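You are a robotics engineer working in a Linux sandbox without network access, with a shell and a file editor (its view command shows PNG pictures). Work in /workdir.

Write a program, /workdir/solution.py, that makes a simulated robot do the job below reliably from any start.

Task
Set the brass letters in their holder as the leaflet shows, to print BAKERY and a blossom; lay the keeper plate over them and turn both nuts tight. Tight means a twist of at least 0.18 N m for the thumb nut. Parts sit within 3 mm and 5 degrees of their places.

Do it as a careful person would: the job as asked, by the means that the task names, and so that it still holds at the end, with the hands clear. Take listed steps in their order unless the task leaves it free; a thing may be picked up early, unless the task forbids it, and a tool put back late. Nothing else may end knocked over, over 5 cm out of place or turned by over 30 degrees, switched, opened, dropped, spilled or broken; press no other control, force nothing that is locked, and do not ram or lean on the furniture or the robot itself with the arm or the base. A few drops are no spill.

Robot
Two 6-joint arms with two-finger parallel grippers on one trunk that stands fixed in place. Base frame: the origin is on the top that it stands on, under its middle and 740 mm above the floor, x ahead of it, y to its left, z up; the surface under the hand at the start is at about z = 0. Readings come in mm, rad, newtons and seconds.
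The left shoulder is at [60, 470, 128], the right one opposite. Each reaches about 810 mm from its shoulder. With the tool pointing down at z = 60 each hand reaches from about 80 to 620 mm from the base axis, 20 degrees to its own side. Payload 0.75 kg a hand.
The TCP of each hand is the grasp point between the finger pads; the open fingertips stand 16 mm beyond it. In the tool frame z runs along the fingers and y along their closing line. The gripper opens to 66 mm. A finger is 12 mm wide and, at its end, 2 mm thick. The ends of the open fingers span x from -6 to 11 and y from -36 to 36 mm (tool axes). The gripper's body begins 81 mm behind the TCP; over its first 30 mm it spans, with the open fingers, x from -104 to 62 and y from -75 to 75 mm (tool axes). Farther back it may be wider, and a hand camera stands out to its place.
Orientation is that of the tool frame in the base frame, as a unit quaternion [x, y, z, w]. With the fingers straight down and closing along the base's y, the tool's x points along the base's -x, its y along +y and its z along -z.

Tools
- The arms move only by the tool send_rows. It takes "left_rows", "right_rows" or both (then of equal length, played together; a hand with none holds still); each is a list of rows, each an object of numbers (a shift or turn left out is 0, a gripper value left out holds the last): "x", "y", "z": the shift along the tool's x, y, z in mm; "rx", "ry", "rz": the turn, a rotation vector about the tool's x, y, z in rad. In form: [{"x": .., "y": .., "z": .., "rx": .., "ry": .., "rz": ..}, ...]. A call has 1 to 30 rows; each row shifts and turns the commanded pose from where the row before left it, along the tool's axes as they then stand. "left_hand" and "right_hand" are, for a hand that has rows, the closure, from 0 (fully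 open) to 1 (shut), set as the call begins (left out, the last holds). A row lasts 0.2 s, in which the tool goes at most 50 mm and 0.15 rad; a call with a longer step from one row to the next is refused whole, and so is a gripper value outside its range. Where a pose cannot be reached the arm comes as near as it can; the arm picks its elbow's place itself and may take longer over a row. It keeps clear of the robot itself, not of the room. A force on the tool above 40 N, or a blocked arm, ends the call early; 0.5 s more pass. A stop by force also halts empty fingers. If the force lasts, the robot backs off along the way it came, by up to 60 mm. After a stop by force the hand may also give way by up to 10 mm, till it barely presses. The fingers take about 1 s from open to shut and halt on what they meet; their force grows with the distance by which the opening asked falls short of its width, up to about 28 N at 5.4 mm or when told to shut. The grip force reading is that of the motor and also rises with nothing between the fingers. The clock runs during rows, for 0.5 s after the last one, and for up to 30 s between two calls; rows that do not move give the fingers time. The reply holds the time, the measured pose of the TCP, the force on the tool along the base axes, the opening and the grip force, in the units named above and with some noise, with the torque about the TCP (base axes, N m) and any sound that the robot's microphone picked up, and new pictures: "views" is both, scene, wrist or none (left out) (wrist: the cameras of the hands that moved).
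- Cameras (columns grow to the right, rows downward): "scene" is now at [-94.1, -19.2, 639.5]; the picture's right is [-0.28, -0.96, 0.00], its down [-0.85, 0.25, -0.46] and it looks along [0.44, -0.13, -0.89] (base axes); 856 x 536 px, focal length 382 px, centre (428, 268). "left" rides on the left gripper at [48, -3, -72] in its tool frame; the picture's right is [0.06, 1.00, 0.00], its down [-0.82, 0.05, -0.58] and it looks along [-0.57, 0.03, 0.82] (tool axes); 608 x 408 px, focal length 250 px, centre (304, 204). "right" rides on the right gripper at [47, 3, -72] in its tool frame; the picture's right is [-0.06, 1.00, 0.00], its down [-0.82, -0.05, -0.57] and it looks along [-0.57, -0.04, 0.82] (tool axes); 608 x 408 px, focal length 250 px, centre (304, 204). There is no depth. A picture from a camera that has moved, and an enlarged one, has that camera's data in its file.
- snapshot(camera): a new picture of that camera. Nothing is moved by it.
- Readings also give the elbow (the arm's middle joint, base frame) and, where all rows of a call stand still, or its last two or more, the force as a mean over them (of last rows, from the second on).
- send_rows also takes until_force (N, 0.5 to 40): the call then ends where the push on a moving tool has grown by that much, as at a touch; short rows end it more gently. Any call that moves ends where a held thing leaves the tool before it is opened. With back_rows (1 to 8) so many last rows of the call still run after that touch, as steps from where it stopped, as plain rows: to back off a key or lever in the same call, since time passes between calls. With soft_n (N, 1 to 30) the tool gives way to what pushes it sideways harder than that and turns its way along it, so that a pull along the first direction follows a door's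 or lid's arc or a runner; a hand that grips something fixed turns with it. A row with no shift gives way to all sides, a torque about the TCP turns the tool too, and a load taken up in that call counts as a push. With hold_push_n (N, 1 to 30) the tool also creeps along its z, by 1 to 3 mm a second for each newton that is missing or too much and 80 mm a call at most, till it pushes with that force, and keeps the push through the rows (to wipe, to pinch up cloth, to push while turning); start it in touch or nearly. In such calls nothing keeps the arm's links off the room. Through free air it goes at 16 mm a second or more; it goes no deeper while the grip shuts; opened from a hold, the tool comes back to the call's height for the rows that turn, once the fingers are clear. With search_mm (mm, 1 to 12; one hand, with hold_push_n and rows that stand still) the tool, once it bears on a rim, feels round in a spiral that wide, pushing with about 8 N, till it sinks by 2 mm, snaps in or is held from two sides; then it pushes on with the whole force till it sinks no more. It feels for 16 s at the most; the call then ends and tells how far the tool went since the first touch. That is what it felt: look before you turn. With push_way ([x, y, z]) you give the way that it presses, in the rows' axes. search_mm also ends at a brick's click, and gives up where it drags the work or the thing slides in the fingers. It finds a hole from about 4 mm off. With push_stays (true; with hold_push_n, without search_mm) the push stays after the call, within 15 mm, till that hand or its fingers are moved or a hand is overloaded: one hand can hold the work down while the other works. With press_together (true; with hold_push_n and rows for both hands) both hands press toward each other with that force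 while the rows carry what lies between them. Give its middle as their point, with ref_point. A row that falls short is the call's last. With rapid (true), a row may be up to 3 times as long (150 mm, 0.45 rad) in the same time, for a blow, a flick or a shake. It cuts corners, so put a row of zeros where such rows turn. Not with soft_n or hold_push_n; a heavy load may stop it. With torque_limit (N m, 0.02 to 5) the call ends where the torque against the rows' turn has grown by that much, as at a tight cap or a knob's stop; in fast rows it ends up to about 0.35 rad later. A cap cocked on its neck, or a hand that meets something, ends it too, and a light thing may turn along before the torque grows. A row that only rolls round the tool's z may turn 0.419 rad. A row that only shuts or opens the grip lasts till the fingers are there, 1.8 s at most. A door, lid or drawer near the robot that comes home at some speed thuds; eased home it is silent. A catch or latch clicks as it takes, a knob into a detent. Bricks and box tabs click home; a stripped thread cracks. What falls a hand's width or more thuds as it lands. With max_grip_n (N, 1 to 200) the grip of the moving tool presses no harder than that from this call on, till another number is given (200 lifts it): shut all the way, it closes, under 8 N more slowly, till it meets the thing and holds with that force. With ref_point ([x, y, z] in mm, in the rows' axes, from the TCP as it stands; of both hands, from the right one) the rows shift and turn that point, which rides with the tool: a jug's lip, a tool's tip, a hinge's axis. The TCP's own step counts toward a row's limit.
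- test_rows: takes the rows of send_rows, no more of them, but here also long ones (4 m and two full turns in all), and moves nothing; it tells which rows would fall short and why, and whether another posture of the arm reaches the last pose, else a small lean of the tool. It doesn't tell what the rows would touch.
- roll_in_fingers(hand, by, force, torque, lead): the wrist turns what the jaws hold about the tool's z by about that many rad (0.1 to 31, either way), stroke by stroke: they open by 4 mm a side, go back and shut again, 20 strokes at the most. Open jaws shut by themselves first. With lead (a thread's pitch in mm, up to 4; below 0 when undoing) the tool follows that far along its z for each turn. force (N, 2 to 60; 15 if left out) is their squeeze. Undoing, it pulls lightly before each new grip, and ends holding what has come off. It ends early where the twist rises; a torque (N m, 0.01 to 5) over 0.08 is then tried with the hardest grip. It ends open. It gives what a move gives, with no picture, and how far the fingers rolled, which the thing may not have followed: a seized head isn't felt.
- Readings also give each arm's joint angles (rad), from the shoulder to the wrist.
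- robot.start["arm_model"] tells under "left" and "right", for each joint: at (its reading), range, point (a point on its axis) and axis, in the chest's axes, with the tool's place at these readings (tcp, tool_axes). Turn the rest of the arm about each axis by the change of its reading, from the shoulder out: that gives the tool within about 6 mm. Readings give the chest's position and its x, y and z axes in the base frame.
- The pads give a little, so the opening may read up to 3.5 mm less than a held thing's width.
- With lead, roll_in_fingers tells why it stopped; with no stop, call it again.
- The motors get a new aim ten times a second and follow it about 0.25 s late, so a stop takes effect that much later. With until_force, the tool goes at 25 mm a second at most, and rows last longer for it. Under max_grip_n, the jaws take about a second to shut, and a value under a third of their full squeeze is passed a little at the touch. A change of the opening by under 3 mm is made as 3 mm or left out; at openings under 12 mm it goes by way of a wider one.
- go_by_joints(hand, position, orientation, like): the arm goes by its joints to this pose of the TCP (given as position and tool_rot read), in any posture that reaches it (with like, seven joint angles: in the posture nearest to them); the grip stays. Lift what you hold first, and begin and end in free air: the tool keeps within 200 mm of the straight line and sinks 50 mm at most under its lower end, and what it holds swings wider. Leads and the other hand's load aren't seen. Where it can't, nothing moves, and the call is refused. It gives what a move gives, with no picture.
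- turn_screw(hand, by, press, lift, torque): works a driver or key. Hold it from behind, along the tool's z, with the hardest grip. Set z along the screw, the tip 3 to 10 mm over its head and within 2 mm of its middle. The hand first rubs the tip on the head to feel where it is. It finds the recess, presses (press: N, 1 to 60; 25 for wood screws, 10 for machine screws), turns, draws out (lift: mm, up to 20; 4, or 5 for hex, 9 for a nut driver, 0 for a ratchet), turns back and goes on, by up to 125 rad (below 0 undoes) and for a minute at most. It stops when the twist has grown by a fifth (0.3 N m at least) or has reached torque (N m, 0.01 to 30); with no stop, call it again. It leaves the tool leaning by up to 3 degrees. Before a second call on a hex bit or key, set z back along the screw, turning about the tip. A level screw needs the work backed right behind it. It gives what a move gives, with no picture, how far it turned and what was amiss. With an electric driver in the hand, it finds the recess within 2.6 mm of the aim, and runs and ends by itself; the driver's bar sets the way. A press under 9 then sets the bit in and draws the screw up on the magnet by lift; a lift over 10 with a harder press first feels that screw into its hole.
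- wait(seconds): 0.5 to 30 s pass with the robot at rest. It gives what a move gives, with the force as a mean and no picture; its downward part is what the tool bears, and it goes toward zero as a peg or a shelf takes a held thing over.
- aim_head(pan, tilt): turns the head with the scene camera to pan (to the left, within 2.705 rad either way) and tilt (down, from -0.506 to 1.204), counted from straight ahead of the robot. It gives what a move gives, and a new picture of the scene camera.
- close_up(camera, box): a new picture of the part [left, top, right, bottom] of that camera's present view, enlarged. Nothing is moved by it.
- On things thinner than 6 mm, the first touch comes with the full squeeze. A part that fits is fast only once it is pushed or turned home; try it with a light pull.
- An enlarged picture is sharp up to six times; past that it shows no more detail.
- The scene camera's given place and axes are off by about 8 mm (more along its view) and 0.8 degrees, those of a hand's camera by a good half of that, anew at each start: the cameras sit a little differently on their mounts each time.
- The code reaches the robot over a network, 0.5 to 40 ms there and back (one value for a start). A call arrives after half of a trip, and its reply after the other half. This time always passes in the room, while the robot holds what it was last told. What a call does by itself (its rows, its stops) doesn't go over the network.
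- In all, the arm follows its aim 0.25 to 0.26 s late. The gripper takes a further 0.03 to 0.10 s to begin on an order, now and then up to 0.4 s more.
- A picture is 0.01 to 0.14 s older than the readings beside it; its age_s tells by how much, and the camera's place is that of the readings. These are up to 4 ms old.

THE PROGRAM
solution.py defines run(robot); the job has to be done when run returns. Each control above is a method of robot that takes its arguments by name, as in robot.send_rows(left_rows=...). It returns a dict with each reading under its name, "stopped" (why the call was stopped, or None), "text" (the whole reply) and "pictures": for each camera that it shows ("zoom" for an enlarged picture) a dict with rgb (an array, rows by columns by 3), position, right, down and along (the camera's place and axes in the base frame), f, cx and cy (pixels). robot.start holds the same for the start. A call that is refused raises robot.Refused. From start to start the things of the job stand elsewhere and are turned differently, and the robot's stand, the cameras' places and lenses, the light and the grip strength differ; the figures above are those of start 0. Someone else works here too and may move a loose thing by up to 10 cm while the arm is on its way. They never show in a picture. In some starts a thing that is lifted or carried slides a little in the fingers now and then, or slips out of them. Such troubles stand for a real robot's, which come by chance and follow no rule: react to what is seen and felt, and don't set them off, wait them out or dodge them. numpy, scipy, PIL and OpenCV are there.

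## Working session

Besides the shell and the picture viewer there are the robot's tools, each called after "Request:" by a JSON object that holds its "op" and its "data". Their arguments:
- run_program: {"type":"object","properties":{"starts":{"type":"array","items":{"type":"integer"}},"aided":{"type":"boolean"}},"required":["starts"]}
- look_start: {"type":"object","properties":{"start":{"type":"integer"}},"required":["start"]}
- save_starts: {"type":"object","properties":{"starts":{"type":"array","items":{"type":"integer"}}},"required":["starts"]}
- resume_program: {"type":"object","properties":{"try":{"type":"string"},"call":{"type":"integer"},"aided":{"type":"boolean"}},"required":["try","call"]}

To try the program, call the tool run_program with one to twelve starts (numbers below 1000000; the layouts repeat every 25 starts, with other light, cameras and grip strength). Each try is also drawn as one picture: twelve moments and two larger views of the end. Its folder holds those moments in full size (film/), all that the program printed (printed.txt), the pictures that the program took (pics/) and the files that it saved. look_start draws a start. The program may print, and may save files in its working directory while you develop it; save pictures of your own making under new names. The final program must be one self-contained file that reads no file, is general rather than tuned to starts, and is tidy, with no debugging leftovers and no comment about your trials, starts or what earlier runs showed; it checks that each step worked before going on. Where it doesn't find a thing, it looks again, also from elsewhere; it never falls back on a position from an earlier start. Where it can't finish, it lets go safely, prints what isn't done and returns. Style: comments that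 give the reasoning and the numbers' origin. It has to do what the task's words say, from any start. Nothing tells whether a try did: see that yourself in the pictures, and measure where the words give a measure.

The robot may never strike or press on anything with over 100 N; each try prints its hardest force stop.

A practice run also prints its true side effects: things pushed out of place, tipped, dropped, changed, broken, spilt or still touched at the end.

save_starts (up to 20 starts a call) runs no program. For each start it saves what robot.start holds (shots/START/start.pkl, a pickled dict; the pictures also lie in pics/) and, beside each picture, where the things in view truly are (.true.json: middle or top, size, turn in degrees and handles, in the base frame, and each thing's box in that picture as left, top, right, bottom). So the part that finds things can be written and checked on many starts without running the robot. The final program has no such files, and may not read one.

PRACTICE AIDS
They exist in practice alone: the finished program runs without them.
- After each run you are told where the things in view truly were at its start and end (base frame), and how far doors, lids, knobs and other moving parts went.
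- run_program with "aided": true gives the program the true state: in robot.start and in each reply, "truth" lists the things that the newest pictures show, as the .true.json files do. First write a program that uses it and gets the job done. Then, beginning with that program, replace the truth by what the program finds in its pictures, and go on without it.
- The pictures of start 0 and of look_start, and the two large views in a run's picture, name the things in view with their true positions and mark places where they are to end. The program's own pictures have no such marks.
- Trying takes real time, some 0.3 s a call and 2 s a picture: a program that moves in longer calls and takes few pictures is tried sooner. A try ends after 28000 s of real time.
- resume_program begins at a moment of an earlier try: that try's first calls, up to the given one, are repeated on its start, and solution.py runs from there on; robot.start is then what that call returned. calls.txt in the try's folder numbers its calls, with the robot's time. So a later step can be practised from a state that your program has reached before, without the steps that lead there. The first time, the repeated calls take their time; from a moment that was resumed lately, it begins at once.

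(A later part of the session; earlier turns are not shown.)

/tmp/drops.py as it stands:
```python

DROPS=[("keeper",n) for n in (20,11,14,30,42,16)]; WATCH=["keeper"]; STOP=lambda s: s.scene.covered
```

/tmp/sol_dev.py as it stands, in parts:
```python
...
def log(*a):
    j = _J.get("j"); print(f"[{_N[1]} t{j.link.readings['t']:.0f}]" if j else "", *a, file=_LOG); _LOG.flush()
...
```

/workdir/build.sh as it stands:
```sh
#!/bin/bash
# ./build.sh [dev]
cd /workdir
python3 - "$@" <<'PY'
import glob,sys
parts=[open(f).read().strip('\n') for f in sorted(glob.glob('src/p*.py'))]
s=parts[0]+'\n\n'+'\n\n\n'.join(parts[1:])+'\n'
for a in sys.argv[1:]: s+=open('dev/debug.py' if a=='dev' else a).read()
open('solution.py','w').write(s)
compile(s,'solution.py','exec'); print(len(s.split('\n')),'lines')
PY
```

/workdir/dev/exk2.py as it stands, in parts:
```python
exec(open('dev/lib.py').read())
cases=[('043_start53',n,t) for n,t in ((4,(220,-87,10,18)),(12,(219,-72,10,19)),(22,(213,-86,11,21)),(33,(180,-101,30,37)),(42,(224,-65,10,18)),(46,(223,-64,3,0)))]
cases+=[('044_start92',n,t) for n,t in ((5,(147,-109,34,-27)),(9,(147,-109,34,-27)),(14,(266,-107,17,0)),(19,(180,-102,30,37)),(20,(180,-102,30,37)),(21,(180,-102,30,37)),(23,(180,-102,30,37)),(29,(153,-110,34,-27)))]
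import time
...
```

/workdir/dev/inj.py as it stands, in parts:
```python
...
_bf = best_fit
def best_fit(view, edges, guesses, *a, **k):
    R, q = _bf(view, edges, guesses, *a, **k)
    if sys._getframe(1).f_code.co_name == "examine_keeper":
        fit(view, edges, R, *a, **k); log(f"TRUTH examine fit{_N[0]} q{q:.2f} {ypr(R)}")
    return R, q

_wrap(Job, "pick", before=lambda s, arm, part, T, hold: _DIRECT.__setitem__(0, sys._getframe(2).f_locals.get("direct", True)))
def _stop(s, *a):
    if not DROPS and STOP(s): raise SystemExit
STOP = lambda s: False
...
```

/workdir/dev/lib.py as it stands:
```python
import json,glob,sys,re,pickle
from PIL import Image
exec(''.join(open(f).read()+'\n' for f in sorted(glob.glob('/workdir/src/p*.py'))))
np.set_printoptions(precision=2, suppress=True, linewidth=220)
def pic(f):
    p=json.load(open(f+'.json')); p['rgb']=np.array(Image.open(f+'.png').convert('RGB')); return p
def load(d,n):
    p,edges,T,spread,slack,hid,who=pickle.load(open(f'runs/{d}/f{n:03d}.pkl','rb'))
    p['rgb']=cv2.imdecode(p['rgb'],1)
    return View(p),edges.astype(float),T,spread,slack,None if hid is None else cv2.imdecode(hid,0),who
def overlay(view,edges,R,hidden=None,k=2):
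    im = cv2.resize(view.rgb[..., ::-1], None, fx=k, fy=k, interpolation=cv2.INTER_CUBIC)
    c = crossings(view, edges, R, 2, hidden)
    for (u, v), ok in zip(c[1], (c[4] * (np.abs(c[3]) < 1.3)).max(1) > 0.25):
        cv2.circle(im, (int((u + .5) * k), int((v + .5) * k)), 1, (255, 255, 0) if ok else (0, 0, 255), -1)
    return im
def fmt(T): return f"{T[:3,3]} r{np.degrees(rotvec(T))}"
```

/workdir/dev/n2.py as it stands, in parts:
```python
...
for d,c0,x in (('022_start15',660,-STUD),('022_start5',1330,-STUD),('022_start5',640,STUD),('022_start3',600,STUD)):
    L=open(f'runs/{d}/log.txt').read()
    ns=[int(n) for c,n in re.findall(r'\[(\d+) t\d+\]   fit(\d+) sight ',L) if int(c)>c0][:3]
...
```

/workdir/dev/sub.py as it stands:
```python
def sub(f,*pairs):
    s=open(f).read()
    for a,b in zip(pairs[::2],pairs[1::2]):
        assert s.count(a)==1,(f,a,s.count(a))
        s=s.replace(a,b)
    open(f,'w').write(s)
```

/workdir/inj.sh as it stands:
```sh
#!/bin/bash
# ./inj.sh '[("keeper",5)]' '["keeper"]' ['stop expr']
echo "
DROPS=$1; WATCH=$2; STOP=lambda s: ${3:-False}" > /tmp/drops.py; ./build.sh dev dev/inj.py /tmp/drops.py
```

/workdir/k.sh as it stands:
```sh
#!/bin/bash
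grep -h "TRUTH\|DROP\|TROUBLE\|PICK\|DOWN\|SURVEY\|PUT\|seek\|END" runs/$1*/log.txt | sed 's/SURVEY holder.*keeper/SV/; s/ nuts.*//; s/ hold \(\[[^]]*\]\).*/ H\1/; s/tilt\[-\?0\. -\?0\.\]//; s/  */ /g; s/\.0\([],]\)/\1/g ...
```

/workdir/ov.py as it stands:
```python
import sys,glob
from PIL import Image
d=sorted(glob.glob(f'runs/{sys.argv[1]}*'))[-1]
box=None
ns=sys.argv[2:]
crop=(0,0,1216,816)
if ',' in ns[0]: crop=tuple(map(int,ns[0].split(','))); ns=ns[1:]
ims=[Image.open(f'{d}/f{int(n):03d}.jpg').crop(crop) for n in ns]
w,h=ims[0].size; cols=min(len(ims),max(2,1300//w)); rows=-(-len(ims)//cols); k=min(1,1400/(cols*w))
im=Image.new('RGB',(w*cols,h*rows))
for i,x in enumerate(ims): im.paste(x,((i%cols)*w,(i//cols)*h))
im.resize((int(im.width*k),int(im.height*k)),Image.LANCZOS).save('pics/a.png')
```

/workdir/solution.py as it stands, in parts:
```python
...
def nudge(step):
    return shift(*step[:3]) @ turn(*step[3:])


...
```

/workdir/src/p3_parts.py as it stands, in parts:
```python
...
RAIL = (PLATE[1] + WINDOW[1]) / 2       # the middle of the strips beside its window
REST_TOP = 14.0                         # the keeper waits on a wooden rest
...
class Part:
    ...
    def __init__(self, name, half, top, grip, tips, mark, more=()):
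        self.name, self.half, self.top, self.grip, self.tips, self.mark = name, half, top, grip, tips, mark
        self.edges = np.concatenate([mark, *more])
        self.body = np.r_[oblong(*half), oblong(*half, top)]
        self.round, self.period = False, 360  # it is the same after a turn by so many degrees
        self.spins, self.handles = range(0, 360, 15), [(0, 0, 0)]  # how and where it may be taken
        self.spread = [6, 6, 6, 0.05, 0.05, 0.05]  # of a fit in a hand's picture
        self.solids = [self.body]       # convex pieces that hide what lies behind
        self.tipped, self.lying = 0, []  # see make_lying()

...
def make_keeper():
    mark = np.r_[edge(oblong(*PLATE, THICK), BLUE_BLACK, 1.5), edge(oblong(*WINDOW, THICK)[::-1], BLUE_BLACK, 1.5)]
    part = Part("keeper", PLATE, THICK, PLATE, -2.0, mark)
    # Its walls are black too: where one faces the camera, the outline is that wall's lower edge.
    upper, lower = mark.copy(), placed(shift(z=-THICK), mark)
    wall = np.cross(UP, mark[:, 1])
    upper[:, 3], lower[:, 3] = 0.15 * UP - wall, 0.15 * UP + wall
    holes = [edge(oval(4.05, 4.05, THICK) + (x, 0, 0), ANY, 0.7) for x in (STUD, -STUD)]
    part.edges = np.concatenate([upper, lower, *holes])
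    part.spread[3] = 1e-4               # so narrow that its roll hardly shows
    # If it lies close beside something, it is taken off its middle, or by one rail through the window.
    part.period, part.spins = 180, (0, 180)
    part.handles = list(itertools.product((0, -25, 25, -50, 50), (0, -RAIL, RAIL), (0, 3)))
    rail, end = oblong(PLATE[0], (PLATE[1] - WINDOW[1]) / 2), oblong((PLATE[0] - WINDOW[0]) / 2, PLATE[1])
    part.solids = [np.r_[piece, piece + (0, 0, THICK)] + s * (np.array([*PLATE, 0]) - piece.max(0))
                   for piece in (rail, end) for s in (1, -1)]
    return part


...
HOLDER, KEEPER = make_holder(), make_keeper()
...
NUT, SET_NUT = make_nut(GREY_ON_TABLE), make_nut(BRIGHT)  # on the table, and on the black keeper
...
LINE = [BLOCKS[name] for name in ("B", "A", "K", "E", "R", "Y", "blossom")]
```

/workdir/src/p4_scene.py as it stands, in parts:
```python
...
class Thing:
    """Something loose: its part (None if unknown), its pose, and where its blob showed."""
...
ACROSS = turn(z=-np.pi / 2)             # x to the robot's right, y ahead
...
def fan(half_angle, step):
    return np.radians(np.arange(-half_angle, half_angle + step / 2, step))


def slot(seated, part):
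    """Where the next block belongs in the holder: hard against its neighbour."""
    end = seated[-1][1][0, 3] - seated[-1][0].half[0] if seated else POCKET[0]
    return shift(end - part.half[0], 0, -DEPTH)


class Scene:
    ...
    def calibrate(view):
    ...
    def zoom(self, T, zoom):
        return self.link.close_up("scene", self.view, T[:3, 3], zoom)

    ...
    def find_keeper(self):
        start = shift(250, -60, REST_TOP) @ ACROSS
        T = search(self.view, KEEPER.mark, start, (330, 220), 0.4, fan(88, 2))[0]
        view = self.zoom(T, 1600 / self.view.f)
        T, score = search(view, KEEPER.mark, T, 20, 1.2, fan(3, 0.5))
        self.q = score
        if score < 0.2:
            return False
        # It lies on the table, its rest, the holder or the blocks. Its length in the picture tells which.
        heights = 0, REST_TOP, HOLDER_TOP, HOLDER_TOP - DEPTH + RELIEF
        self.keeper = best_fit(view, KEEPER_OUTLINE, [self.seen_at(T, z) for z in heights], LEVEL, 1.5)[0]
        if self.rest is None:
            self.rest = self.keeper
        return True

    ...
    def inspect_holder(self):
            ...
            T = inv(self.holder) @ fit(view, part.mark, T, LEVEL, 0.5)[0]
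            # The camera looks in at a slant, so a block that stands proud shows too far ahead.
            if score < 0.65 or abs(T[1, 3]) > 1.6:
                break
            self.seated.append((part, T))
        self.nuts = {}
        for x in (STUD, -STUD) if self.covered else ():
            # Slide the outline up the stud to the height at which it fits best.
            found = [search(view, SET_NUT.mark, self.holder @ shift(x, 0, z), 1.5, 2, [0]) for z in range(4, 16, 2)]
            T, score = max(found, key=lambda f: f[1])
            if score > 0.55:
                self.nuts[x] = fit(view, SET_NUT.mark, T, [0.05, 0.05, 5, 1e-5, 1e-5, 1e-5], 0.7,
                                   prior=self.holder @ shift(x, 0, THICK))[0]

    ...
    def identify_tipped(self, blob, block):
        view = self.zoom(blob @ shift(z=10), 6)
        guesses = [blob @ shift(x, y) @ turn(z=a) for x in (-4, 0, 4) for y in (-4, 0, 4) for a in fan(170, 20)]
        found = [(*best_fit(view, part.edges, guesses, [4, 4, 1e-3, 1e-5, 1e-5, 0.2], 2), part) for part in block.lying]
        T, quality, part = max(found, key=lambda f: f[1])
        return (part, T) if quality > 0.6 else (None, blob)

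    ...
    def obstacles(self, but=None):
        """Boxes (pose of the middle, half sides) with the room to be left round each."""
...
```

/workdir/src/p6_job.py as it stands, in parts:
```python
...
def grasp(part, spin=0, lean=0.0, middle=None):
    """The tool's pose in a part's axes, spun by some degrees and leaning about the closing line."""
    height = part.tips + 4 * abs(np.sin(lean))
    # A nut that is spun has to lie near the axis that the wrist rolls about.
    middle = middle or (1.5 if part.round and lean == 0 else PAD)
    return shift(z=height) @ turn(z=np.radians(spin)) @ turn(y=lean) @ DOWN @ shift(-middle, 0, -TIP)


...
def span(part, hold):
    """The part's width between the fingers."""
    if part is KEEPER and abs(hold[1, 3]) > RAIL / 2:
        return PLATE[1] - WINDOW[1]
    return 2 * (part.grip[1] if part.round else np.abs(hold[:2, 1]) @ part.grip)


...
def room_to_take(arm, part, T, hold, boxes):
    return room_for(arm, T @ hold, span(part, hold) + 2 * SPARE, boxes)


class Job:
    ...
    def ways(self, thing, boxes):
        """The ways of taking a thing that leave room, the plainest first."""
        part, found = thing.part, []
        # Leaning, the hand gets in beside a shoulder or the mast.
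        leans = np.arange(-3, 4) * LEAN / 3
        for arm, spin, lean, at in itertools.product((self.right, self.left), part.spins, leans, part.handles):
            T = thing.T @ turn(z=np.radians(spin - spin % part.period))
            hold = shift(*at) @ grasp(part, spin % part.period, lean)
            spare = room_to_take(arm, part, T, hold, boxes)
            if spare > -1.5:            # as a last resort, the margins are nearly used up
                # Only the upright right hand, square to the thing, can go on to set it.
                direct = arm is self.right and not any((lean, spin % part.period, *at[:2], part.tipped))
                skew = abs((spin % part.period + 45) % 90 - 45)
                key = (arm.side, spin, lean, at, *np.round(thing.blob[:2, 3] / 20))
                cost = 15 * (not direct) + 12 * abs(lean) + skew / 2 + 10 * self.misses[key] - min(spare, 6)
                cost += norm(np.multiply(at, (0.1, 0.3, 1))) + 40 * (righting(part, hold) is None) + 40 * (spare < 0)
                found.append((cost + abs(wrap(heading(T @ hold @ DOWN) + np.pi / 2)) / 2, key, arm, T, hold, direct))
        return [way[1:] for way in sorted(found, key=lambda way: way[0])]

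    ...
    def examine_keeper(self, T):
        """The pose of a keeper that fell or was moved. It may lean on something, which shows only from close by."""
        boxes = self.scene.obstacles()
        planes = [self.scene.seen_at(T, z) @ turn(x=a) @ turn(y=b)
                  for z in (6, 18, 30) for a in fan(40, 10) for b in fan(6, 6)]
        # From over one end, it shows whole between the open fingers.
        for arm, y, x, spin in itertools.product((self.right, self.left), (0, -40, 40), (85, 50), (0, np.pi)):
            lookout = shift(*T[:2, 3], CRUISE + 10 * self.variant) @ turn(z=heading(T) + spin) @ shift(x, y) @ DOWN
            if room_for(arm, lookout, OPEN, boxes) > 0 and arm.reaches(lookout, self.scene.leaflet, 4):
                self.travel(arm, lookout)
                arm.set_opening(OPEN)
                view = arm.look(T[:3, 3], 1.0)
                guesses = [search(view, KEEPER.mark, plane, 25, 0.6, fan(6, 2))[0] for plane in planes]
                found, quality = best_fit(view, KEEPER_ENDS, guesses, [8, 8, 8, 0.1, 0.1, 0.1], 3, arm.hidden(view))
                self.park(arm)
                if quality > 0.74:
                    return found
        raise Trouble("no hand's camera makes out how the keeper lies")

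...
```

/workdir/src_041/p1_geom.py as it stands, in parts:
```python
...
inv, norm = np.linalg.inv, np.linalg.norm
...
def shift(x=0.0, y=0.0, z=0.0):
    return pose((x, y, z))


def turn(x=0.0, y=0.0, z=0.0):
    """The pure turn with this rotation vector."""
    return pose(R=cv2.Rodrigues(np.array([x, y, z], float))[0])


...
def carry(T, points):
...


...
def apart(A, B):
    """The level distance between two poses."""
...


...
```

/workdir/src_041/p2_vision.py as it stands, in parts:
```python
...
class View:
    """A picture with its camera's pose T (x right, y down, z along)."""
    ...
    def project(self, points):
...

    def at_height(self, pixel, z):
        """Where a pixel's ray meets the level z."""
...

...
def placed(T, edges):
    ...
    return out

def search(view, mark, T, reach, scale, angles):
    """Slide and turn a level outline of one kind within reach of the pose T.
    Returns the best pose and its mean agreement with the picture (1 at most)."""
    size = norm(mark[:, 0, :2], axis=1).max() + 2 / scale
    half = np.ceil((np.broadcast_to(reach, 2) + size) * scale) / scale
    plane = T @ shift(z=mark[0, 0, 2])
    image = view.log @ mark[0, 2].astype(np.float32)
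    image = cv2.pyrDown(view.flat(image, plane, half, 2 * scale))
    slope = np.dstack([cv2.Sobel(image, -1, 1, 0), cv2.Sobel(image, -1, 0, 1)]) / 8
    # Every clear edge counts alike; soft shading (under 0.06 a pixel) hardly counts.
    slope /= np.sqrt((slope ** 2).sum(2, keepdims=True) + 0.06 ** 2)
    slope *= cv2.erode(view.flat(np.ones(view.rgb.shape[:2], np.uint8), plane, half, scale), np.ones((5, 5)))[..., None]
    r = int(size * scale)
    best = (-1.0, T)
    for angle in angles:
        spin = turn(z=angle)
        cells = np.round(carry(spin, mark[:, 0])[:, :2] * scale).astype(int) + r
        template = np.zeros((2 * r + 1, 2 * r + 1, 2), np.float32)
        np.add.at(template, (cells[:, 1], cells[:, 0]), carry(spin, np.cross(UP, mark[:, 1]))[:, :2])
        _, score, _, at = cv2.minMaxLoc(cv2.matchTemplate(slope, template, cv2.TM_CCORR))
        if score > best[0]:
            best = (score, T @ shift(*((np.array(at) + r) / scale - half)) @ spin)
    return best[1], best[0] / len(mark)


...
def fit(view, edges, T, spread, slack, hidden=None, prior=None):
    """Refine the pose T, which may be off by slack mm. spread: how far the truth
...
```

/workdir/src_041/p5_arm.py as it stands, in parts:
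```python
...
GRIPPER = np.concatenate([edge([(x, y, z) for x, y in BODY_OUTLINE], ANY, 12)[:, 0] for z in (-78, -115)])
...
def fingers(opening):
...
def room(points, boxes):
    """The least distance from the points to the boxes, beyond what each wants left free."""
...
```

```bash
cd /workdir && ./k.sh 045 90 120 | grep -v " SV \|TRUTH ks"
```

```text
[7 t595] TRUTH keeper p [268, -110, 17] y-90.0 t0
[17 t595] PICK right keeper [ 268.5 -110.1 14. ] h-90.1 tilt[-0. 0.] H[-4.3 0. 14. ]
[31 t626] NUT DROP keeper at [ 159.6 -108.4 49.4]
[36 t636] TRUTH keeper p [149, -110, 34] y-95.0 t27
[42 t644] TRUTH examine fit5 q0.89 [ 158.2 -109.4 30. ] h-93.3 tilt[ -0.3 -28.1]
[45 t651] PICK right keeper [ 149.1 -110.4 35.3] h-95.8 tilt[ -0.3 -28.1] H[-4.3 0. 14. ]
[58 t672] NUT DROP keeper at [ 156.1 -109.2 67.2]
[63 t683] TRUTH keeper p [103, -118, 10] y-90.0 t19
[70 t691] TRUTH examine fit11 q0.92 [ 114.4 -116.9 8.1] h-87.8 tilt[ 1.5 -21.4]
[73 t700] PICK right keeper [ 102. -117.5 12.4] h-90.3 tilt[ 1.5 -21.4] H[-4.3 0. 17. ]
[87 t721] NUT DROP keeper at [ 154. -116.1 73.2]
[92 t732] TRUTH keeper p [99, -107, 10] y-90.0 t18
[103 t732] TROUBLE no hand's camera makes out how the keeper lies
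[104 t742] TRUTH keeper p [99, -107, 10] y-90.0 t18
[110 t746] TRUTH keeper p [99, -107, 10] y-90.0 t18
[114 t749] TRUTH keeper p [99, -107, 10] y-90.0 t18
[121 t754] TRUTH keeper p [99, -107, 10] y-90.0 t18
[126 t757] TRUTH keeper p [99, -107, 10] y-90.0 t18
[130 t760] TRUTH keeper p [99, -107, 10] y-90.0 t18
[135 t763] TRUTH keeper p [99, -107, 10] y-90.0 t18
[139 t766] TRUTH keeper p [99, -107, 10] y-90.0 t18
[146 t771] TRUTH keeper p [99, -107, 10] y-90.0 t18
[150 t774] TRUTH keeper p [99, -107, 10] y-90.0 t18
[156 t778] TRUTH keeper p [99, -107, 10] y-90.0 t18
[160 t781] TRUTH keeper p [99, -107, 10] y-90.0 t18
[166 t785] TRUTH keeper p [99, -107, 10] y-90.0 t18
[171 t789] TRUTH keeper p [99, -107, 10] y-90.0 t18
[176 t792] TRUTH keeper p [99, -107, 10] y-90.0 t18
[181 t796] TRUTH keeper p [99, -107, 10] y-90.0 t18
[189 t802] TRUTH keeper p [99, -107, 10] y-90.0 t18
[194 t806] TRUTH keeper p [99, -107, 10] y-90.0 t18
[197 t808] TRUTH keeper p [99, -107, 10] y-90.0 t18
[201 t810] TRUTH keeper p [99, -107, 10] y-90.0 t18
[206 t814] TRUTH keeper p [99, -107, 10] y-90.0 t18
[211 t814] END cpu 94.52796970200001
```

```bash
cd /workdir && sed -i 's/^grep -h/grep -h/' k.sh; awk -F'[][ ]' '$2>=92 && $2<=115' runs/045*/log.txt | cut -c1-200 | grep -v "seated\|loose" | head -20; ls runs/045_start92/pics | grep scene.png | sed -n 4,6p
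```

```text
[92 t732] TRUTH keeper p [99.0, -107.0, 10.0] y-90.0 t18
[93 t732] TRUTH ks 0.28
[103 t732] SURVEY holder [ 160.2 -111.1   21. ] h-89.9 tilt[-0. -0.] keeper [ 447.7 -239.1   21. ] h-93.5 tilt[-0.  0.] cov False nuts [] leaflet [ 395.  -127.5    0. ] h-94.0 tilt[0. 0.]
[103 t732] TROUBLE no hand's camera makes out how the keeper lies
[104 t742] TRUTH keeper p [99.0, -107.0, 10.0] y-90.0 t18
[105 t742] TRUTH ks 0.28
[109 t742] SURVEY holder [ 160.2 -111.1   21. ] h-89.9 tilt[-0. -0.] keeper [ 468.4 -233.2   -0. ] h-93.6 tilt[0. 0.] cov False nuts [] leaflet [ 395.  -127.5    0. ] h-94.0 tilt[0. 0.]
[109 t742] TROUBLE no hand's camera makes out how the keeper lies
[110 t746] TRUTH keeper p [99.0, -107.0, 10.0] y-90.0 t18
[111 t746] TRUTH ks 0.29
[113 t746] SURVEY holder [ 160.2 -111.1   21. ] h-89.9 tilt[-0. -0.] keeper [ 467.8 -244.2   -0. ] h-93.6 tilt[-0.  0.] cov False nuts [] leaflet [ 395.  -127.5    0. ] h-94.0 tilt[0. 0.]
[113 t746] TROUBLE no hand's camera makes out how the keeper lies
[114 t749] TRUTH keeper p [99.0, -107.0, 10.0] y-90.0 t18
[115 t749] TRUTH ks 0.28
493_scene.png
523_scene.png
535_scene.png
```

```bash
cd /workdir && cat > dev/exk3.py <<'E'
exec(open('dev/lib.py').read())
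import time
for d in ('042_start53','043_start53','044_start92','045_start92'):
    tr=[l for l in open(f'runs/{d}/log.txt') if 'TRUTH keeper' in l]
    fs=sorted(glob.glob(f'runs/{d}/pics/*_scene.png'))
    fs=fs[-len(tr):]
    C=None;last=None
    for f,l in zip(fs,tr):
        t=l.split('keeper p')[1].strip()
        if t==last: continue
        last=t
        v=View(pic(f[:-4]))
        if C is None: C=Scene.calibrate(v)
        v.T=v.T@C
        p=np.array(eval(t[:t.index(']')+1])); out=[]; t0=time.time()
        for s in (1,0.8,0.6,1.12):
            M=KEEPER.mark.copy(); M[:,0,1]*=s
            T,sc=search(v,M,shift(250,-60,14)@ACROSS,(330,220),0.4,fan(88,2))
            e=norm(T[:2,3]-v.at_height(v.project(p),16.5)[:2])
            out.append(f"{sc:.2f} {e:3.0f}")
        print(d[:3],t[-22:].rjust(22),*out,f"{time.time()-t0:.1f}",sep=' | ')
E
python3 dev/exk3.py
```

```text
042 | -21.0, 17.0] y-74.0 t0 | 0.80   2 | 0.53   2 | 0.40 176 | 0.77   2 | 2.1
042 | 87.0, 11.0] y-89.0 t20 | 0.68   5 | 0.82   3 | 0.58   1 | 0.50   5 | 2.1
042 | 50.0, 12.0] y-74.0 t23 | 0.50   5 | 0.45 317 | 0.40 138 | 0.52   5 | 2.1
042 | -26.0, 17.0] y-77.0 t0 | 0.78   3 | 0.52   1 | 0.40  10 | 0.76   3 | 2.1
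042 | 01.0, 32.0] y-89.0 t40 | 0.60  34 | 0.49  30 | 0.63   3 | 0.53  34 | 2.0
043 | -21.0, 17.0] y-74.0 t0 | 0.80   2 | 0.53   2 | 0.40 176 | 0.77   2 | 1.9
043 | 87.0, 10.0] y-90.0 t18 | 0.70   4 | 0.89   2 | 0.70   1 | 0.56   4 | 1.8
043 | -17.0, 12.0] y-76.0 t5 | 0.85   3 | 0.63   1 | 0.40 176 | 0.76   1 | 1.9
043 | 72.0, 10.0] y-92.0 t19 | 0.70   6 | 0.80   1 | 0.56   2 | 0.52   6 | 1.8
043 | -27.0, 12.0] y-77.0 t5 | 0.83   2 | 0.62   1 | 0.40 174 | 0.74   3 | 1.7
043 | 86.0, 11.0] y-90.0 t21 | 0.62   3 | 0.85   0 | 0.63   2 | 0.57   5 | 1.8
043 | -22.0, 12.0] y-77.0 t5 | 0.85   1 | 0.63   1 | 0.41 174 | 0.74   1 | 1.8
043 | 01.0, 30.0] y-90.0 t37 | 0.59  34 | 0.48  29 | 0.58   1 | 0.56  35 | 1.8
043 | -21.0, 12.0] y-76.0 t5 | 0.82   3 | 0.61   1 | 0.40 175 | 0.75   2 | 1.9
043 | 65.0, 10.0] y-88.0 t18 | 0.72   6 | 0.73   4 | 0.51   3 | 0.67   6 | 2.0
043 |  -64.0, 3.0] y-90.0 t0 | 0.77   1 | 0.80   1 | 0.43  29 | 0.62   1 | 2.0
043 | -22.0, 17.0] y-77.0 t0 | 0.75   3 | 0.51   1 | 0.41 178 | 0.71   4 | 1.9
044 | 110.0, 17.0] y-90.0 t0 | 0.78   3 | 0.61 223 | 0.43   3 | 0.75   3 | 1.9
044 | 09.0, 34.0] y-97.0 t27 | 0.67   1 | 0.60 324 | 0.37 317 | 0.81   2 | 1.9
044 | 107.0, 17.0] y-92.0 t0 | 0.82   4 | 0.61 226 | 0.41 147 | 0.80   4 | 1.9
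044 | 02.0, 30.0] y-90.0 t37 | 0.57  33 | 0.60 298 | 0.59   2 | 0.54  34 | 2.0
044 | 10.0, 34.0] y-93.0 t27 | 0.71   1 | 0.60 318 | 0.47  10 | 0.83   1 | 1.9
045 | 110.0, 17.0] y-90.0 t0 | 0.78   3 | 0.60 223 | 0.43   3 | 0.75   3 | 1.8
045 | 10.0, 34.0] y-95.0 t27 | 0.68   2 | 0.60 322 | 0.37 314 | 0.84   2 | 1.7
045 | 18.0, 10.0] y-90.0 t19 | 0.56   4 | 0.60 373 | 0.42  22 | 0.51   4 | 1.6
045 | 07.0, 10.0] y-90.0 t18 | 0.52 381 | 0.61 381 | 0.44  23 | 0.49   4 | 1.6
```

```bash
cd /workdir && cat > dev/exk4.py <<'E'
exec(open('dev/lib.py').read())
def four(v):
    return [search(v,placed(np.diag([1,s,1,1]),KEEPER.mark),shift(215,-60,14)@ACROSS,(330,170),0.4,fan(88,2)) for s in (1,0.8,0.6,1.12)]
for d in sorted(glob.glob('runs/035_*')+glob.glob('runs/039_*')+glob.glob('runs/034_*')):
    fs=sorted(glob.glob(f'{d}/pics/*_scene.png'))
    if len(fs)<8: continue
    C=None; out=[]
    for f in (fs[1],fs[len(fs)//2],fs[-4],fs[-1]):
        v=View(pic(f[:-4]))
        if C is None: C=Scene.calibrate(v)
        v.T=v.T@C
        r=four(v); far=[s for T,s in r if apart(T,r[0][0])>12]
        out.append(f"{r[0][1]:.2f}/{max(far,default=0):.2f}")
    print(d[5:],*out)
f=sorted(glob.glob(f'runs/045_start92/pics/*_scene.png'))[5]
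v=View(pic(f[:-4])); v.T=v.T@Scene.calibrate(v); print([(T[:2,3].round(),round(s,2)) for T,s in four(v)])
E
python3 dev/exk4.py | paste - - 
```

```text
034_start12 0.75/0.44 0.74/0.43 0.85/0.35 0.82/0.37	034_start15 0.75/0.33 0.75/0.34 0.86/0.37 0.81/0.40
034_start2 0.69/0.43 0.69/0.44 0.90/0.00 0.87/0.37	034_start21 0.81/0.44 0.81/0.43 0.87/0.34 0.83/0.37
034_start7 0.71/0.41 0.71/0.40 0.90/0.35 0.86/0.37	034_start8 0.86/0.38 0.86/0.39 0.86/0.39 0.86/0.38
035_start59 0.76/0.46 0.75/0.43 0.87/0.35 0.80/0.37	035_start61 0.72/0.42 0.72/0.44 0.90/0.34 0.87/0.37
035_start63 0.82/0.58 0.82/0.59 0.88/0.50 0.85/0.49	035_start64 0.77/0.42 0.76/0.41 0.90/0.34 0.86/0.35
035_start66 0.70/0.40 0.70/0.38 0.89/0.34 0.88/0.36	035_start67 0.82/0.41 0.81/0.00 0.88/0.34 0.86/0.37
035_start68 0.76/0.41 0.77/0.41 0.83/0.35 0.80/0.37	035_start69 0.78/0.44 0.78/0.45 0.89/0.34 0.86/0.37
035_start70 0.80/0.44 0.81/0.44 0.88/0.35 0.85/0.38	035_start8 0.86/0.38 0.86/0.39 0.84/0.39 0.80/0.40
039_start53 0.82/0.41 0.81/0.39 0.89/0.35 0.87/0.37	039_start56 0.72/0.43 0.71/0.44 0.89/0.36 0.87/0.38
039_start60 0.79/0.39 0.79/0.40 0.89/0.36 0.85/0.38	039_start65 0.71/0.39 0.71/0.38 0.90/0.35 0.86/0.37
039_start72 0.70/0.43 0.70/0.43 0.89/0.35 0.86/0.38	039_start73 0.84/0.35 0.84/0.36 0.89/0.37 0.86/0.38
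039_start74 0.83/0.37 0.83/0.37 0.85/0.41 0.84/0.41	039_start92 0.79/0.39 0.79/0.40 0.88/0.36 0.87/0.38
[(array([  95., -102.]), 0.5), (array([  90., -102.]), 0.4), (array([ 120., -105.]), 0.43), (array([  95., -102.]), 0.5)]	
```

```bash
cd /workdir && python3 - <<'E'
exec(open('dev/sub.py').read())
sub('src/p4_scene.py',
'''        start = shift(250, -60, REST_TOP) @ ACROSS
        T = search(self.view, KEEPER.mark, start, (330, 220), 0.4, fan(88, 2))[0]
        view = self.zoom(T, 1600 / self.view.f)
        T, score = search(view, KEEPER.mark, T, 20, 1.2, fan(3, 0.5))
        self.q = score
        if score < 0.2:
            return False
''','''        # If it fell and leans, it shows narrower or wider. The search stops short of the leaflet's pictures of it.
        marks = [placed(np.diag([1, width, 1, 1]), KEEPER.mark) for width in (1, 0.8, 0.6, 1.12)]
        start = shift(215, -60, REST_TOP) @ ACROSS
        T, score = best([search(self.view, mark, start, (330, 170), 0.4, fan(88, 2)) for mark in marks])
        if score < 0.4:
            return False
        view = self.zoom(T, 1600 / self.view.f)
        T = search(view, KEEPER.mark, T, 12, 1.2, fan(3, 0.5))[0]
''',
'''            found = [search(view, SET_NUT.mark, self.holder @ shift(x, 0, z), 1.5, 2, [0]) for z in range(4, 16, 2)]
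            T, score = max(found, key=lambda f: f[1])
''','''            T, score = best(search(view, SET_NUT.mark, self.holder @ shift(x, 0, z), 1.5, 2, [0])
                            for z in range(4, 16, 2))
''',
'''        found = [(*best_fit(view, part.edges, guesses, [4, 4, 1e-3, 1e-5, 1e-5, 0.2], 2), part) for part in block.lying]
        T, quality, part = max(found, key=lambda f: f[1])
''','''        spread = [4, 4, 1e-3, 1e-5, 1e-5, 0.2]
        T, quality, part = best((*best_fit(view, part.edges, guesses, spread, 2), part) for part in block.lying)
''')
s=open('src/p2_vision.py').read()
s=s[:s.index('\n\n\n\n\ndef best_fit')]+'''


def best(found):
    """Of some (pose, score, ...), the one that scores highest."""
    return max(found, key=lambda one: one[1])


def best_fit(view, edges, guesses, *arguments, **options):
    return best(fit(view, edges, T, *arguments, **options) for T in guesses)
'''
s=s.replace('''    best = (-1.0, T)
    for angle in angles:''','''    found = []
    for angle in angles:''').replace('''        if score > best[0]:
            best = (score, T @ shift(*((np.array(at) + r) / scale - half)) @ spin)
    return best[1], best[0] / len(mark)
''','''        found.append((T @ shift(*((np.array(at) + r) / scale - half)) @ spin, score / len(mark)))
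    return best(found)
''')
open('src/p2_vision.py','w').write(s)
sub('src/p6_job.py','plane, 25, 0.6','plane, (25, 40), 0.6')
s=open('dev/inj.py').read()
s='\n'.join(l for l in s.split('\n') if 'TRUTH ks' not in l)
open('dev/inj.py','w').write(s)
E
./inj.sh '[("keeper",n) for n in (30,42,16,12)]' '["keeper"]' 's.scene.covered'; grep -n aim_head runs/045_start92/calls.txt | sed -n 22,26p | cut -c1-60
```

```text
1585 lines
503:503 753.6 s aim_head
508:508 757.1 s aim_head
512:512 759.8 s aim_head
517:517 763.3 s aim_head
521:521 766.1 s aim_head
```

```bash
cd /workdir && ./inj.sh '[("keeper",n) for n in (14,30,42,16,12)]' '["keeper"]' 's.scene.covered'
```

```text
1585 lines
```

Request:
{"op": "resume_program", "data": {"try": "039_start92", "call": 382, "aided": true}}

```text
start 92: the program ran to its end; ended at 1293 s after 391 calls; force stops 0; side effects: none; picture: runs/046_start92/film.png
truly, at the start (base frame, mm): letter b block middle [143.0, 83.0, 12.0], turned -89.0 degrees; letter a block middle [278.0, -331.0, 12.0], turned 171.0 degrees; letter k block middle [-1.0, 114.0, 12.0], turned -107.0 degrees; letter e block middle [265.0, 93.0, 12.0], turned -64.0 degrees; letter r block middle [-1.0, -189.0, 12.0], turned 89.0 degrees; letter y block middle [49.0, 169.0, 12.0], turned 80.0 degrees; blossom block middle [50.0, -124.0, 12.0], turned -148.0 degrees; keeper plate middle [268.0, -110.0, 17.0], turned -90.0 degrees; thumb nut middle [314.0, 240.0, 5.0], turned 103.0 degrees; thumb nut middle [131.0, -311.0, 5.0], turned -63.0 degrees; leaflet middle [487.0, -128.0, 133.0], turned -94.0 degrees; keeper rest middle [268.0, -110.0, 7.0], turned -90.0 degrees; type holder middle [160.0, -110.0, 20.0], turned -90.0 degrees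; letter p block middle [70.0, 80.0, 12.0], turned -86.0 degrees; letter f block middle [80.0, -380.0, 12.0], turned -85.0 degrees; gold foil reel middle [560.0, -440.0, 50.0], turned 90.0 degrees
truly, at the end (base frame, mm): letter b block middle [159.0, -171.0, 26.0], turned -90.0 degrees; letter a block middle [159.0, -152.0, 26.0], turned -90.0 degrees; letter k block middle [159.0, -131.0, 26.0], turned -90.0 degrees; letter e block middle [159.0, -112.0, 26.0], turned -90.0 degrees; letter r block middle [159.0, -93.0, 26.0], turned -90.0 degrees; letter y block middle [159.0, -74.0, 26.0], turned -90.0 degrees; blossom block middle [159.0, -53.0, 26.0], turned -90.0 degrees; keeper plate middle [160.0, -112.0, 24.0], turned -90.0 degrees; thumb nut middle [159.0, -8.0, 32.0], turned 174.0 degrees; thumb nut middle [159.0, -213.0, 32.0], turned -128.0 degrees; cake slice blank right side middle [217.0, 643.0, 1.0], turned to -0.0 degrees (shut 90.0, open 0.0); letter f block middle [80.0, -380.0, 12.0], turned -85.0 degrees; cake slice blank right ear middle [109.0, 610.0, 1.0], turned to -0.0 degrees (shut 107.0, open 0.0); cake slice blank middle [207.0, 700.0, 1.0], turned -90.0 degrees; silver foil reel middle [540.0, -520.0, 30.0], turned 90.0 degrees; gold foil reel middle [560.0, -440.0, 50.0], turned 90.0 degrees
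truly, parts that move: cake slice blank right side turns from 90 (shut) to 0 (open) degrees: -0 at the start, -0 to -0 on the way, -0 at the end; cake slice blank right ear turns from 107 (shut) to 0 (open) degrees: -0 at the start, -0 to -0 on the way, -0 at the end
Trying again: dropped.
Trying again: dropped.
Done.
```

Request:
{"op": "resume_program", "data": {"try": "039_start73", "call": 406, "aided": true}}

```text
start 73: the program ran to its end; ended at 919 s after 147 calls; force stops 0; side effects: none; picture: runs/047_start73/film.png
truly, at the start (base frame, mm): letter b block middle [135.0, 202.0, 12.0], turned -130.0 degrees; letter a block middle [215.0, -425.0, 12.0], turned 4.0 degrees; letter k block middle [20.0, 272.0, 12.0], turned -117.0 degrees; letter e block middle [211.0, 304.0, 12.0], turned 141.0 degrees; letter r block middle [3.0, -109.0, 12.0], turned 171.0 degrees; letter y block middle [46.0, 180.0, 12.0], turned -167.0 degrees; blossom block middle [206.0, -279.0, 12.0], turned 131.0 degrees; keeper plate middle [224.0, 32.0, 17.0], turned -101.0 degrees; thumb nut middle [128.0, 140.0, 5.0], turned -20.0 degrees; thumb nut middle [257.0, -186.0, 5.0], turned 94.0 degrees; leaflet middle [439.0, -118.0, 133.0], turned -80.0 degrees; keeper rest middle [224.0, 32.0, 7.0], turned -101.0 degrees; type holder middle [110.0, -60.0, 20.0], turned -90.0 degrees; gold foil reel middle [510.0, -390.0, 50.0], turned 90.0 degrees; letter p block middle [20.0, 130.0, 12.0], turned -86.0 degrees
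truly, at the end (base frame, mm): letter b block middle [110.0, -121.0, 26.0], turned -90.0 degrees; letter a block middle [110.0, -102.0, 26.0], turned -90.0 degrees; letter k block middle [110.0, -81.0, 26.0], turned -90.0 degrees; letter e block middle [110.0, -62.0, 26.0], turned -90.0 degrees; letter r block middle [109.0, -43.0, 26.0], turned -90.0 degrees; letter y block middle [109.0, -24.0, 26.0], turned -90.0 degrees; blossom block middle [109.0, -3.0, 26.0], turned 91.0 degrees; keeper plate middle [167.0, -71.0, 10.0], turned -90.0 degrees; thumb nut middle [128.0, 140.0, 5.0], turned -20.0 degrees; thumb nut middle [257.0, -186.0, 5.0], turned 94.0 degrees; silver foil reel middle [490.0, -470.0, 30.0], turned 90.0 degrees; gold foil reel middle [510.0, -390.0, 50.0], turned 90.0 degrees; cake slice blank right side middle [167.0, 693.0, 1.0], turned to -0.0 degrees (shut 90.0, open 0.0); letter f block middle [30.0, -330.0, 12.0], turned -85.0 degrees; cake slice blank right ear middle [59.0, 660.0, 1.0], turned to -0.0 degrees (shut 107.0, open 0.0); brown slice lid middle [257.0, -759.0, 16.0], turned -170.0 degrees
truly, parts that move: cake slice blank right side turns from 90 (shut) to 0 (open) degrees: -0 at the start, -0 to -0 on the way, -0 at the end; cake slice blank right ear turns from 107 (shut) to 0 (open) degrees: -0 at the start, -0 to -0 on the way, -0 at the end
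Trying again: dropped.
Trying again: no hand can get at the keeper.
Trying again: no hand can get at the keeper.
Trying again: no hand can get at the keeper.
Trying again: no hand can get at the keeper.
Trying again: no hand can get at the keeper.
Trying again: no hand can get at the keeper.
Trying again: no hand can get at the keeper.
Trying again: no hand can get at the keeper.
Trying again: no hand can get at the keeper.
Trying again: no hand can get at the keeper.
Trying again: no hand can get at the keeper.
Not done: lay the keeper on, tighten the right nut, tighten the left nut
```

```bash
cd /workdir && ./k.sh 046 90 120 | grep -v " SV \|TRUTH ks" | head -32; ./k.sh 047 90 120 | grep -v " SV \|TRUTH ks" | head -32
```

```text
[7 t592] TRUTH keeper p [268, -110, 17] y-90.0 t0
[17 t592] PICK right keeper [ 268.5 -110.1 14. ] h-90.1 tilt[-0. 0.] H[-4.3 0. 14. ]
[30 t621] NUT DROP keeper at [ 158.2 -109.1 58.6]
[35 t631] TRUTH keeper p [156, -110, 34] y-92.0 t27
[41 t640] TRUTH examine fit5 q0.91 [ 164.4 -109.7 29.8] h-90.0 tilt[ 1.6 -28. ]
[44 t647] PICK right keeper [ 155.9 -110.3 35.4] h-92.3 tilt[ 1.6 -28. ] H[-4.3 0. 14. ]
[64 t674] NUT DROP keeper at [ 164.3 -112.9 42.1]
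[69 t685] TRUTH keeper p [160, -112, 24] y-90.0 t0
[72 t685] PICK right nut [ 130.9 -311.4 0. ] h-89.7 H[-1.5 0. 19.5]
[189 t913] PICK left nut [315.3 241.1 0. ] h-90.0 tilt[ 0. -0.] H[-1.5 0. 19.5]
[199 t934] PUT left [240. 30. 0.] h-0.0 
[219 t968] PICK right nut [238.7 28.8 0. ] h-89.7 tilt[ 0. -0.] H[-1.5 0. 19.5]
[391 t1289] END cpu 62.139017470999995
[7 t648] TRUTH keeper p [224, 32, 17] y-101.0 t0
[19 t648] PICK right keeper [224.7 31.7 14. ] h-101.3 H[-4.3 0. 14. ]
[30 t681] NUT DROP keeper at [145.8 -79.3 70.6]
[35 t692] TRUTH keeper p [167, -71, 10] y-90.0 t19
[41 t702] TRUTH examine fit4 q0.91 [173.6 -79.8 9.1] h-89.7 tilt[-0.1 19.2]
[43 t711] TROUBLE no hand can get at the keeper
[44 t712] TRUTH keeper p [167, -71, 10] y-90.0 t19
[51 t722] TRUTH examine fit6 q0.86 [173.6 -79.5 8.8] h-89.6 tilt[-0. 18.9]
[54 t732] TRUTH keeper p [167, -71, 10] y-90.0 t19
[62 t743] TRUTH examine fit8 q0.87 [173.5 -79.6 8.7] h-89.6 tilt[-0. 18.9]
[65 t754] TRUTH keeper p [167, -71, 10] y-90.0 t19
[71 t763] TRUTH examine fit10 q0.89 [173.4 -79.8 9.1] h-89.7 tilt[-0.1 19.4]
[74 t774] TRUTH keeper p [167, -71, 10] y-90.0 t19
[82 t785] TRUTH examine fit12 q0.84 [173.6 -80. 9.5] h-89.8 tilt[-0.3 19.6]
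[85 t795] TRUTH keeper p [167, -71, 10] y-90.0 t19
[92 t806] TRUTH examine fit14 q0.90 [173.2 -79.7 9.3] h-89.6 tilt[-0. 19.]
[95 t816] TRUTH keeper p [167, -71, 10] y-90.0 t19
[102 t826] TRUTH examine fit16 q0.88 [173.4 -79.9 9. ] h-89.7 tilt[-0.1 19.3]
[105 t836] TRUTH keeper p [167, -71, 10] y-90.0 t19
[113 t847] TRUTH examine fit18 q0.85 [173.9 -80. 9.5] h-89.7 tilt[-0.2 19.4]
[116 t856] TRUTH keeper p [167, -71, 10] y-90.0 t19
[124 t867] TRUTH examine fit20 q0.89 [173.6 -79.6 9. ] h-89.7 tilt[-0.1 19. ]
[127 t878] TRUTH keeper p [167, -71, 10] y-90.0 t19
[134 t888] TRUTH examine fit22 q0.86 [173.8 -79.9 8.9] h-89.7 tilt[-0.1 18.9]
[137 t899] TRUTH keeper p [167, -71, 10] y-90.0 t19
[145 t910] TRUTH examine fit24 q0.85 [174. -80.1 9.4] h-89.8 tilt[-0.1 18.9]
[147 t919] END cpu 111.32618290699999
```

```bash
cd /workdir && grep "SURVEY\|loose\|noreach\|place_keeper" runs/047*/log.txt | sed -n 3,8p | cut -c1-250; python3 - <<'E'
exec(open('dev/lib.py').read())
sc=Scene(None); sc.holder=shift(110,-60,21)@ACROSS; sc.leaflet=shift(347,-118)@turn(z=np.radians(-80)); sc.rest=shift(224,32,14)@turn(z=np.radians(-101))
for p in LINE: sc.seated.append((p,slot(sc.seated,p)))
class A: side='right'
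T=shift(166.5,-71,7.7)@ACROSS@turn(x=np.radians(-19)); sc.keeper=T
b=sc.obstacles(Thing(KEEPER,T,T))
for at in ((0,0,0),(0,0,3),(0,-RAIL,0),(0,-RAIL,3),(0,RAIL,3),(0,0,5)):
    h=shift(*at)@grasp(KEEPER); tips=np.concatenate([f[:8] for f in fingers(span(KEEPER,h)+14)])
    print(at,round(room_to_take(A,KEEPER,T,h,b),1),carry(T@h,tips)[[0,1,8,9]].round(1).tolist(),np.array([room(carry(T@h,np.r_[GRIPPER,tips]),[k]) for k in b]).round()[[0,4,5,6,-3,-2,-1]])
E
python3 ov.py 047_start73 300,0,900,700 4
```

```text
[37 t692] SURVEY holder [110.1 -60.9  21. ] h-89.9 tilt[-0. -0.] keeper [166.2 -71.4   0. ] h-90.0 tilt[-0.  0.] cov False nuts [] leaflet [ 347.5 -135.     0. ] h-80.0 tilt[0. 0.]
[37 t692]    loose ?:485,-390,-0 F:30,-331,-85 nut:258,-187,-0 ?:319,62,-0 P:20,130,-86 nut:128,140,-0 ?:-83,420,-0 ?:137,420,-0
[43 t711]   search place_keeper s0.60 d [-9.2 -9.2  0. ] r[ 0.   0.  -0.5]
[43 t711]   fit5 place_keeper q0.83 d [ 0.4  0.4 -1.3] r[-0.  -0.   0.2]
[47 t712] SURVEY holder [110.  -60.9  21. ] h-89.9 tilt[-0. -0.] keeper [166.1 -71.4   0. ] h-90.0 tilt[-0.  0.] cov False nuts [] leaflet [ 347.5 -135.     0. ] h-80.0 tilt[0. 0.]
[47 t712]    loose ?:485,-390,-0 F:30,-331,-85 nut:258,-187,-0 ?:319,62,-0 P:20,130,-86 nut:128,140,-0 ?:-99,420,-0 ?:137,420,-0
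(0, 0, 0) -100 [[136.5, -66.2, 15.9], [134.6, -66.2, 16.6], [195.2, -66.2, -4.3], [197.1, -66.2, -4.9]] [95. 71. -1. -2.  8. 95. 19.]
(0, 0, 3) -100 [[137.5, -66.2, 18.7], [135.6, -66.2, 19.4], [196.1, -66.2, -1.4], [198.0, -66.2, -2.1]] [96. 71.  2. -2.  9. 97. 20.]
(0, -17.9, 0) -2.0 [[136.5, -66.2, 15.9], [134.6, -66.2, 16.6], [161.3, -66.2, 7.4], [163.2, -66.2, 6.7]] [ 79.  89.  -1.  -2.  19. 102.  33.]
(0, -17.9, 3) -2.0 [[137.5, -66.2, 18.7], [135.6, -66.2, 19.4], [162.3, -66.2, 10.2], [164.2, -66.2, 9.6]] [ 80.  89.   2.  -2.  20. 104.  34.]
(0, 17.9, 3) -100 [[171.4, -66.2, 7.1], [169.5, -66.2, 7.7], [196.1, -66.2, -1.4], [198.0, -66.2, -2.1]] [112.  54.  18.  31.   9.  91.  20.]
(0, 0, 5) -100 [[138.2, -66.2, 20.6], [136.3, -66.2, 21.3], [196.8, -66.2, 0.4], [198.7, -66.2, -0.2]] [97. 71.  4. -2.  9. 99. 21.]
```

View /workdir/pics/a.png

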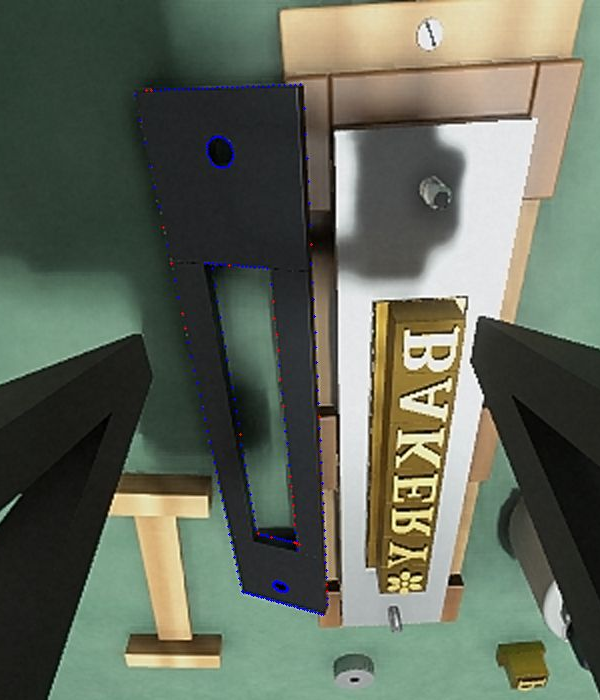

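```bash
cd /workdir && python3 - <<'E'
exec(open('dev/sub.py').read())
sub('src/p3_parts.py',
'''[(0, 0, 0)]  # how and where it may be taken''','''[(0,) * 6]  # how and where it may be taken''',
'''    # If it lies close beside something, it is taken off its middle, or by one rail through the window.
''','''    # If it lies close beside something, it is taken off its middle, or by one rail through the window;
    # on the table with higher fingertips; if it leans, with a hand that leans less.
''',
'''(0, -RAIL, RAIL), (0, 3)))''','''(0, -RAIL, RAIL), (0, 3), (0, -0.2, 0.2), [0], [0]))''')
sub('src/p6_job.py',
'''            hold = shift(*at) @ grasp''','''            hold = nudge(at) @ grasp''',
'''*at[:2], part.tipped))''','''*at[:2], at[3], part.tipped))''',
'''np.multiply(at, (0.1, 0.3, 1)))''','''np.multiply(at[:4], (0.1, 0.3, 1, 40)))''')
E
./inj.sh '[("keeper",n) for n in (14,17,11,24,9)]' '["keeper"]' 's.scene.covered'; sed -i 's/    if not DROPS and STOP(s)/    if STOP(s)/' dev/inj.py solution.py
```

```text
1586 lines
```

Request:
{"op": "resume_program", "data": {"try": "039_start73", "call": 406, "aided": true}}

```text
start 73: the program ran to its end; ended at 922 s after 167 calls; force stops 0; side effects: none; picture: runs/048_start73/film.png
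truly, at the start (base frame, mm): letter b block middle [135.0, 202.0, 12.0], turned -130.0 degrees; letter a block middle [215.0, -425.0, 12.0], turned 4.0 degrees; letter k block middle [20.0, 272.0, 12.0], turned -117.0 degrees; letter e block middle [211.0, 304.0, 12.0], turned 141.0 degrees; letter r block middle [3.0, -109.0, 12.0], turned 171.0 degrees; letter y block middle [46.0, 180.0, 12.0], turned -167.0 degrees; blossom block middle [206.0, -279.0, 12.0], turned 131.0 degrees; keeper plate middle [224.0, 32.0, 17.0], turned -101.0 degrees; thumb nut middle [128.0, 140.0, 5.0], turned -20.0 degrees; thumb nut middle [257.0, -186.0, 5.0], turned 94.0 degrees; leaflet middle [439.0, -118.0, 133.0], turned -80.0 degrees; keeper rest middle [224.0, 32.0, 7.0], turned -101.0 degrees; type holder middle [110.0, -60.0, 20.0], turned -90.0 degrees; gold foil reel middle [510.0, -390.0, 50.0], turned 90.0 degrees; letter p block middle [20.0, 130.0, 12.0], turned -86.0 degrees
truly, at the end (base frame, mm): letter b block middle [110.0, -121.0, 26.0], turned -90.0 degrees; letter a block middle [110.0, -102.0, 26.0], turned -90.0 degrees; letter k block middle [110.0, -81.0, 26.0], turned -90.0 degrees; letter e block middle [110.0, -62.0, 26.0], turned -90.0 degrees; letter r block middle [109.0, -43.0, 26.0], turned -90.0 degrees; letter y block middle [109.0, -24.0, 26.0], turned -90.0 degrees; blossom block middle [109.0, -3.0, 26.0], turned 91.0 degrees; keeper plate middle [53.0, -52.0, 10.0], turned -90.0 degrees; thumb nut middle [128.0, 140.0, 5.0], turned -20.0 degrees; thumb nut middle [257.0, -186.0, 5.0], turned 94.0 degrees; letter f block middle [30.0, -330.0, 12.0], turned -85.0 degrees; type holder middle [110.0, -61.0, 20.0], turned -90.0 degrees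; cake slice blank right side middle [167.0, 693.0, 1.0], turned to -0.0 degrees (shut 90.0, open 0.0); keeper rest middle [227.0, 29.0, 7.0], turned -99.0 degrees; cake slice blank right ear middle [59.0, 660.0, 1.0], turned to -0.0 degrees (shut 107.0, open 0.0); leaflet middle [458.0, 750.0, 133.0], turned -90.0 degrees
truly, parts that move: cake slice blank right side turns from 90 (shut) to 0 (open) degrees: -0 at the start, -0 to -0 on the way, -0 at the end; cake slice blank right ear turns from 107 (shut) to 0 (open) degrees: -0 at the start, -0 to -0 on the way, -0 at the end
Trying again: dropped.
Trying again: the fingers didn't get down beside the keeper.
Trying again: dropped.
Trying again: the fingers missed the keeper.
Trying again: the right arm can't reach there.
Trying again: the right arm can't reach there.
Trying again: the right arm can't reach there.
Trying again: the right arm can't reach there.
Trying again: the right arm can't reach there.
Trying again: the right arm can't reach there.
Trying again: the right arm can't reach there.
Not done: lay the keeper on, tighten the right nut, tighten the left nut
```

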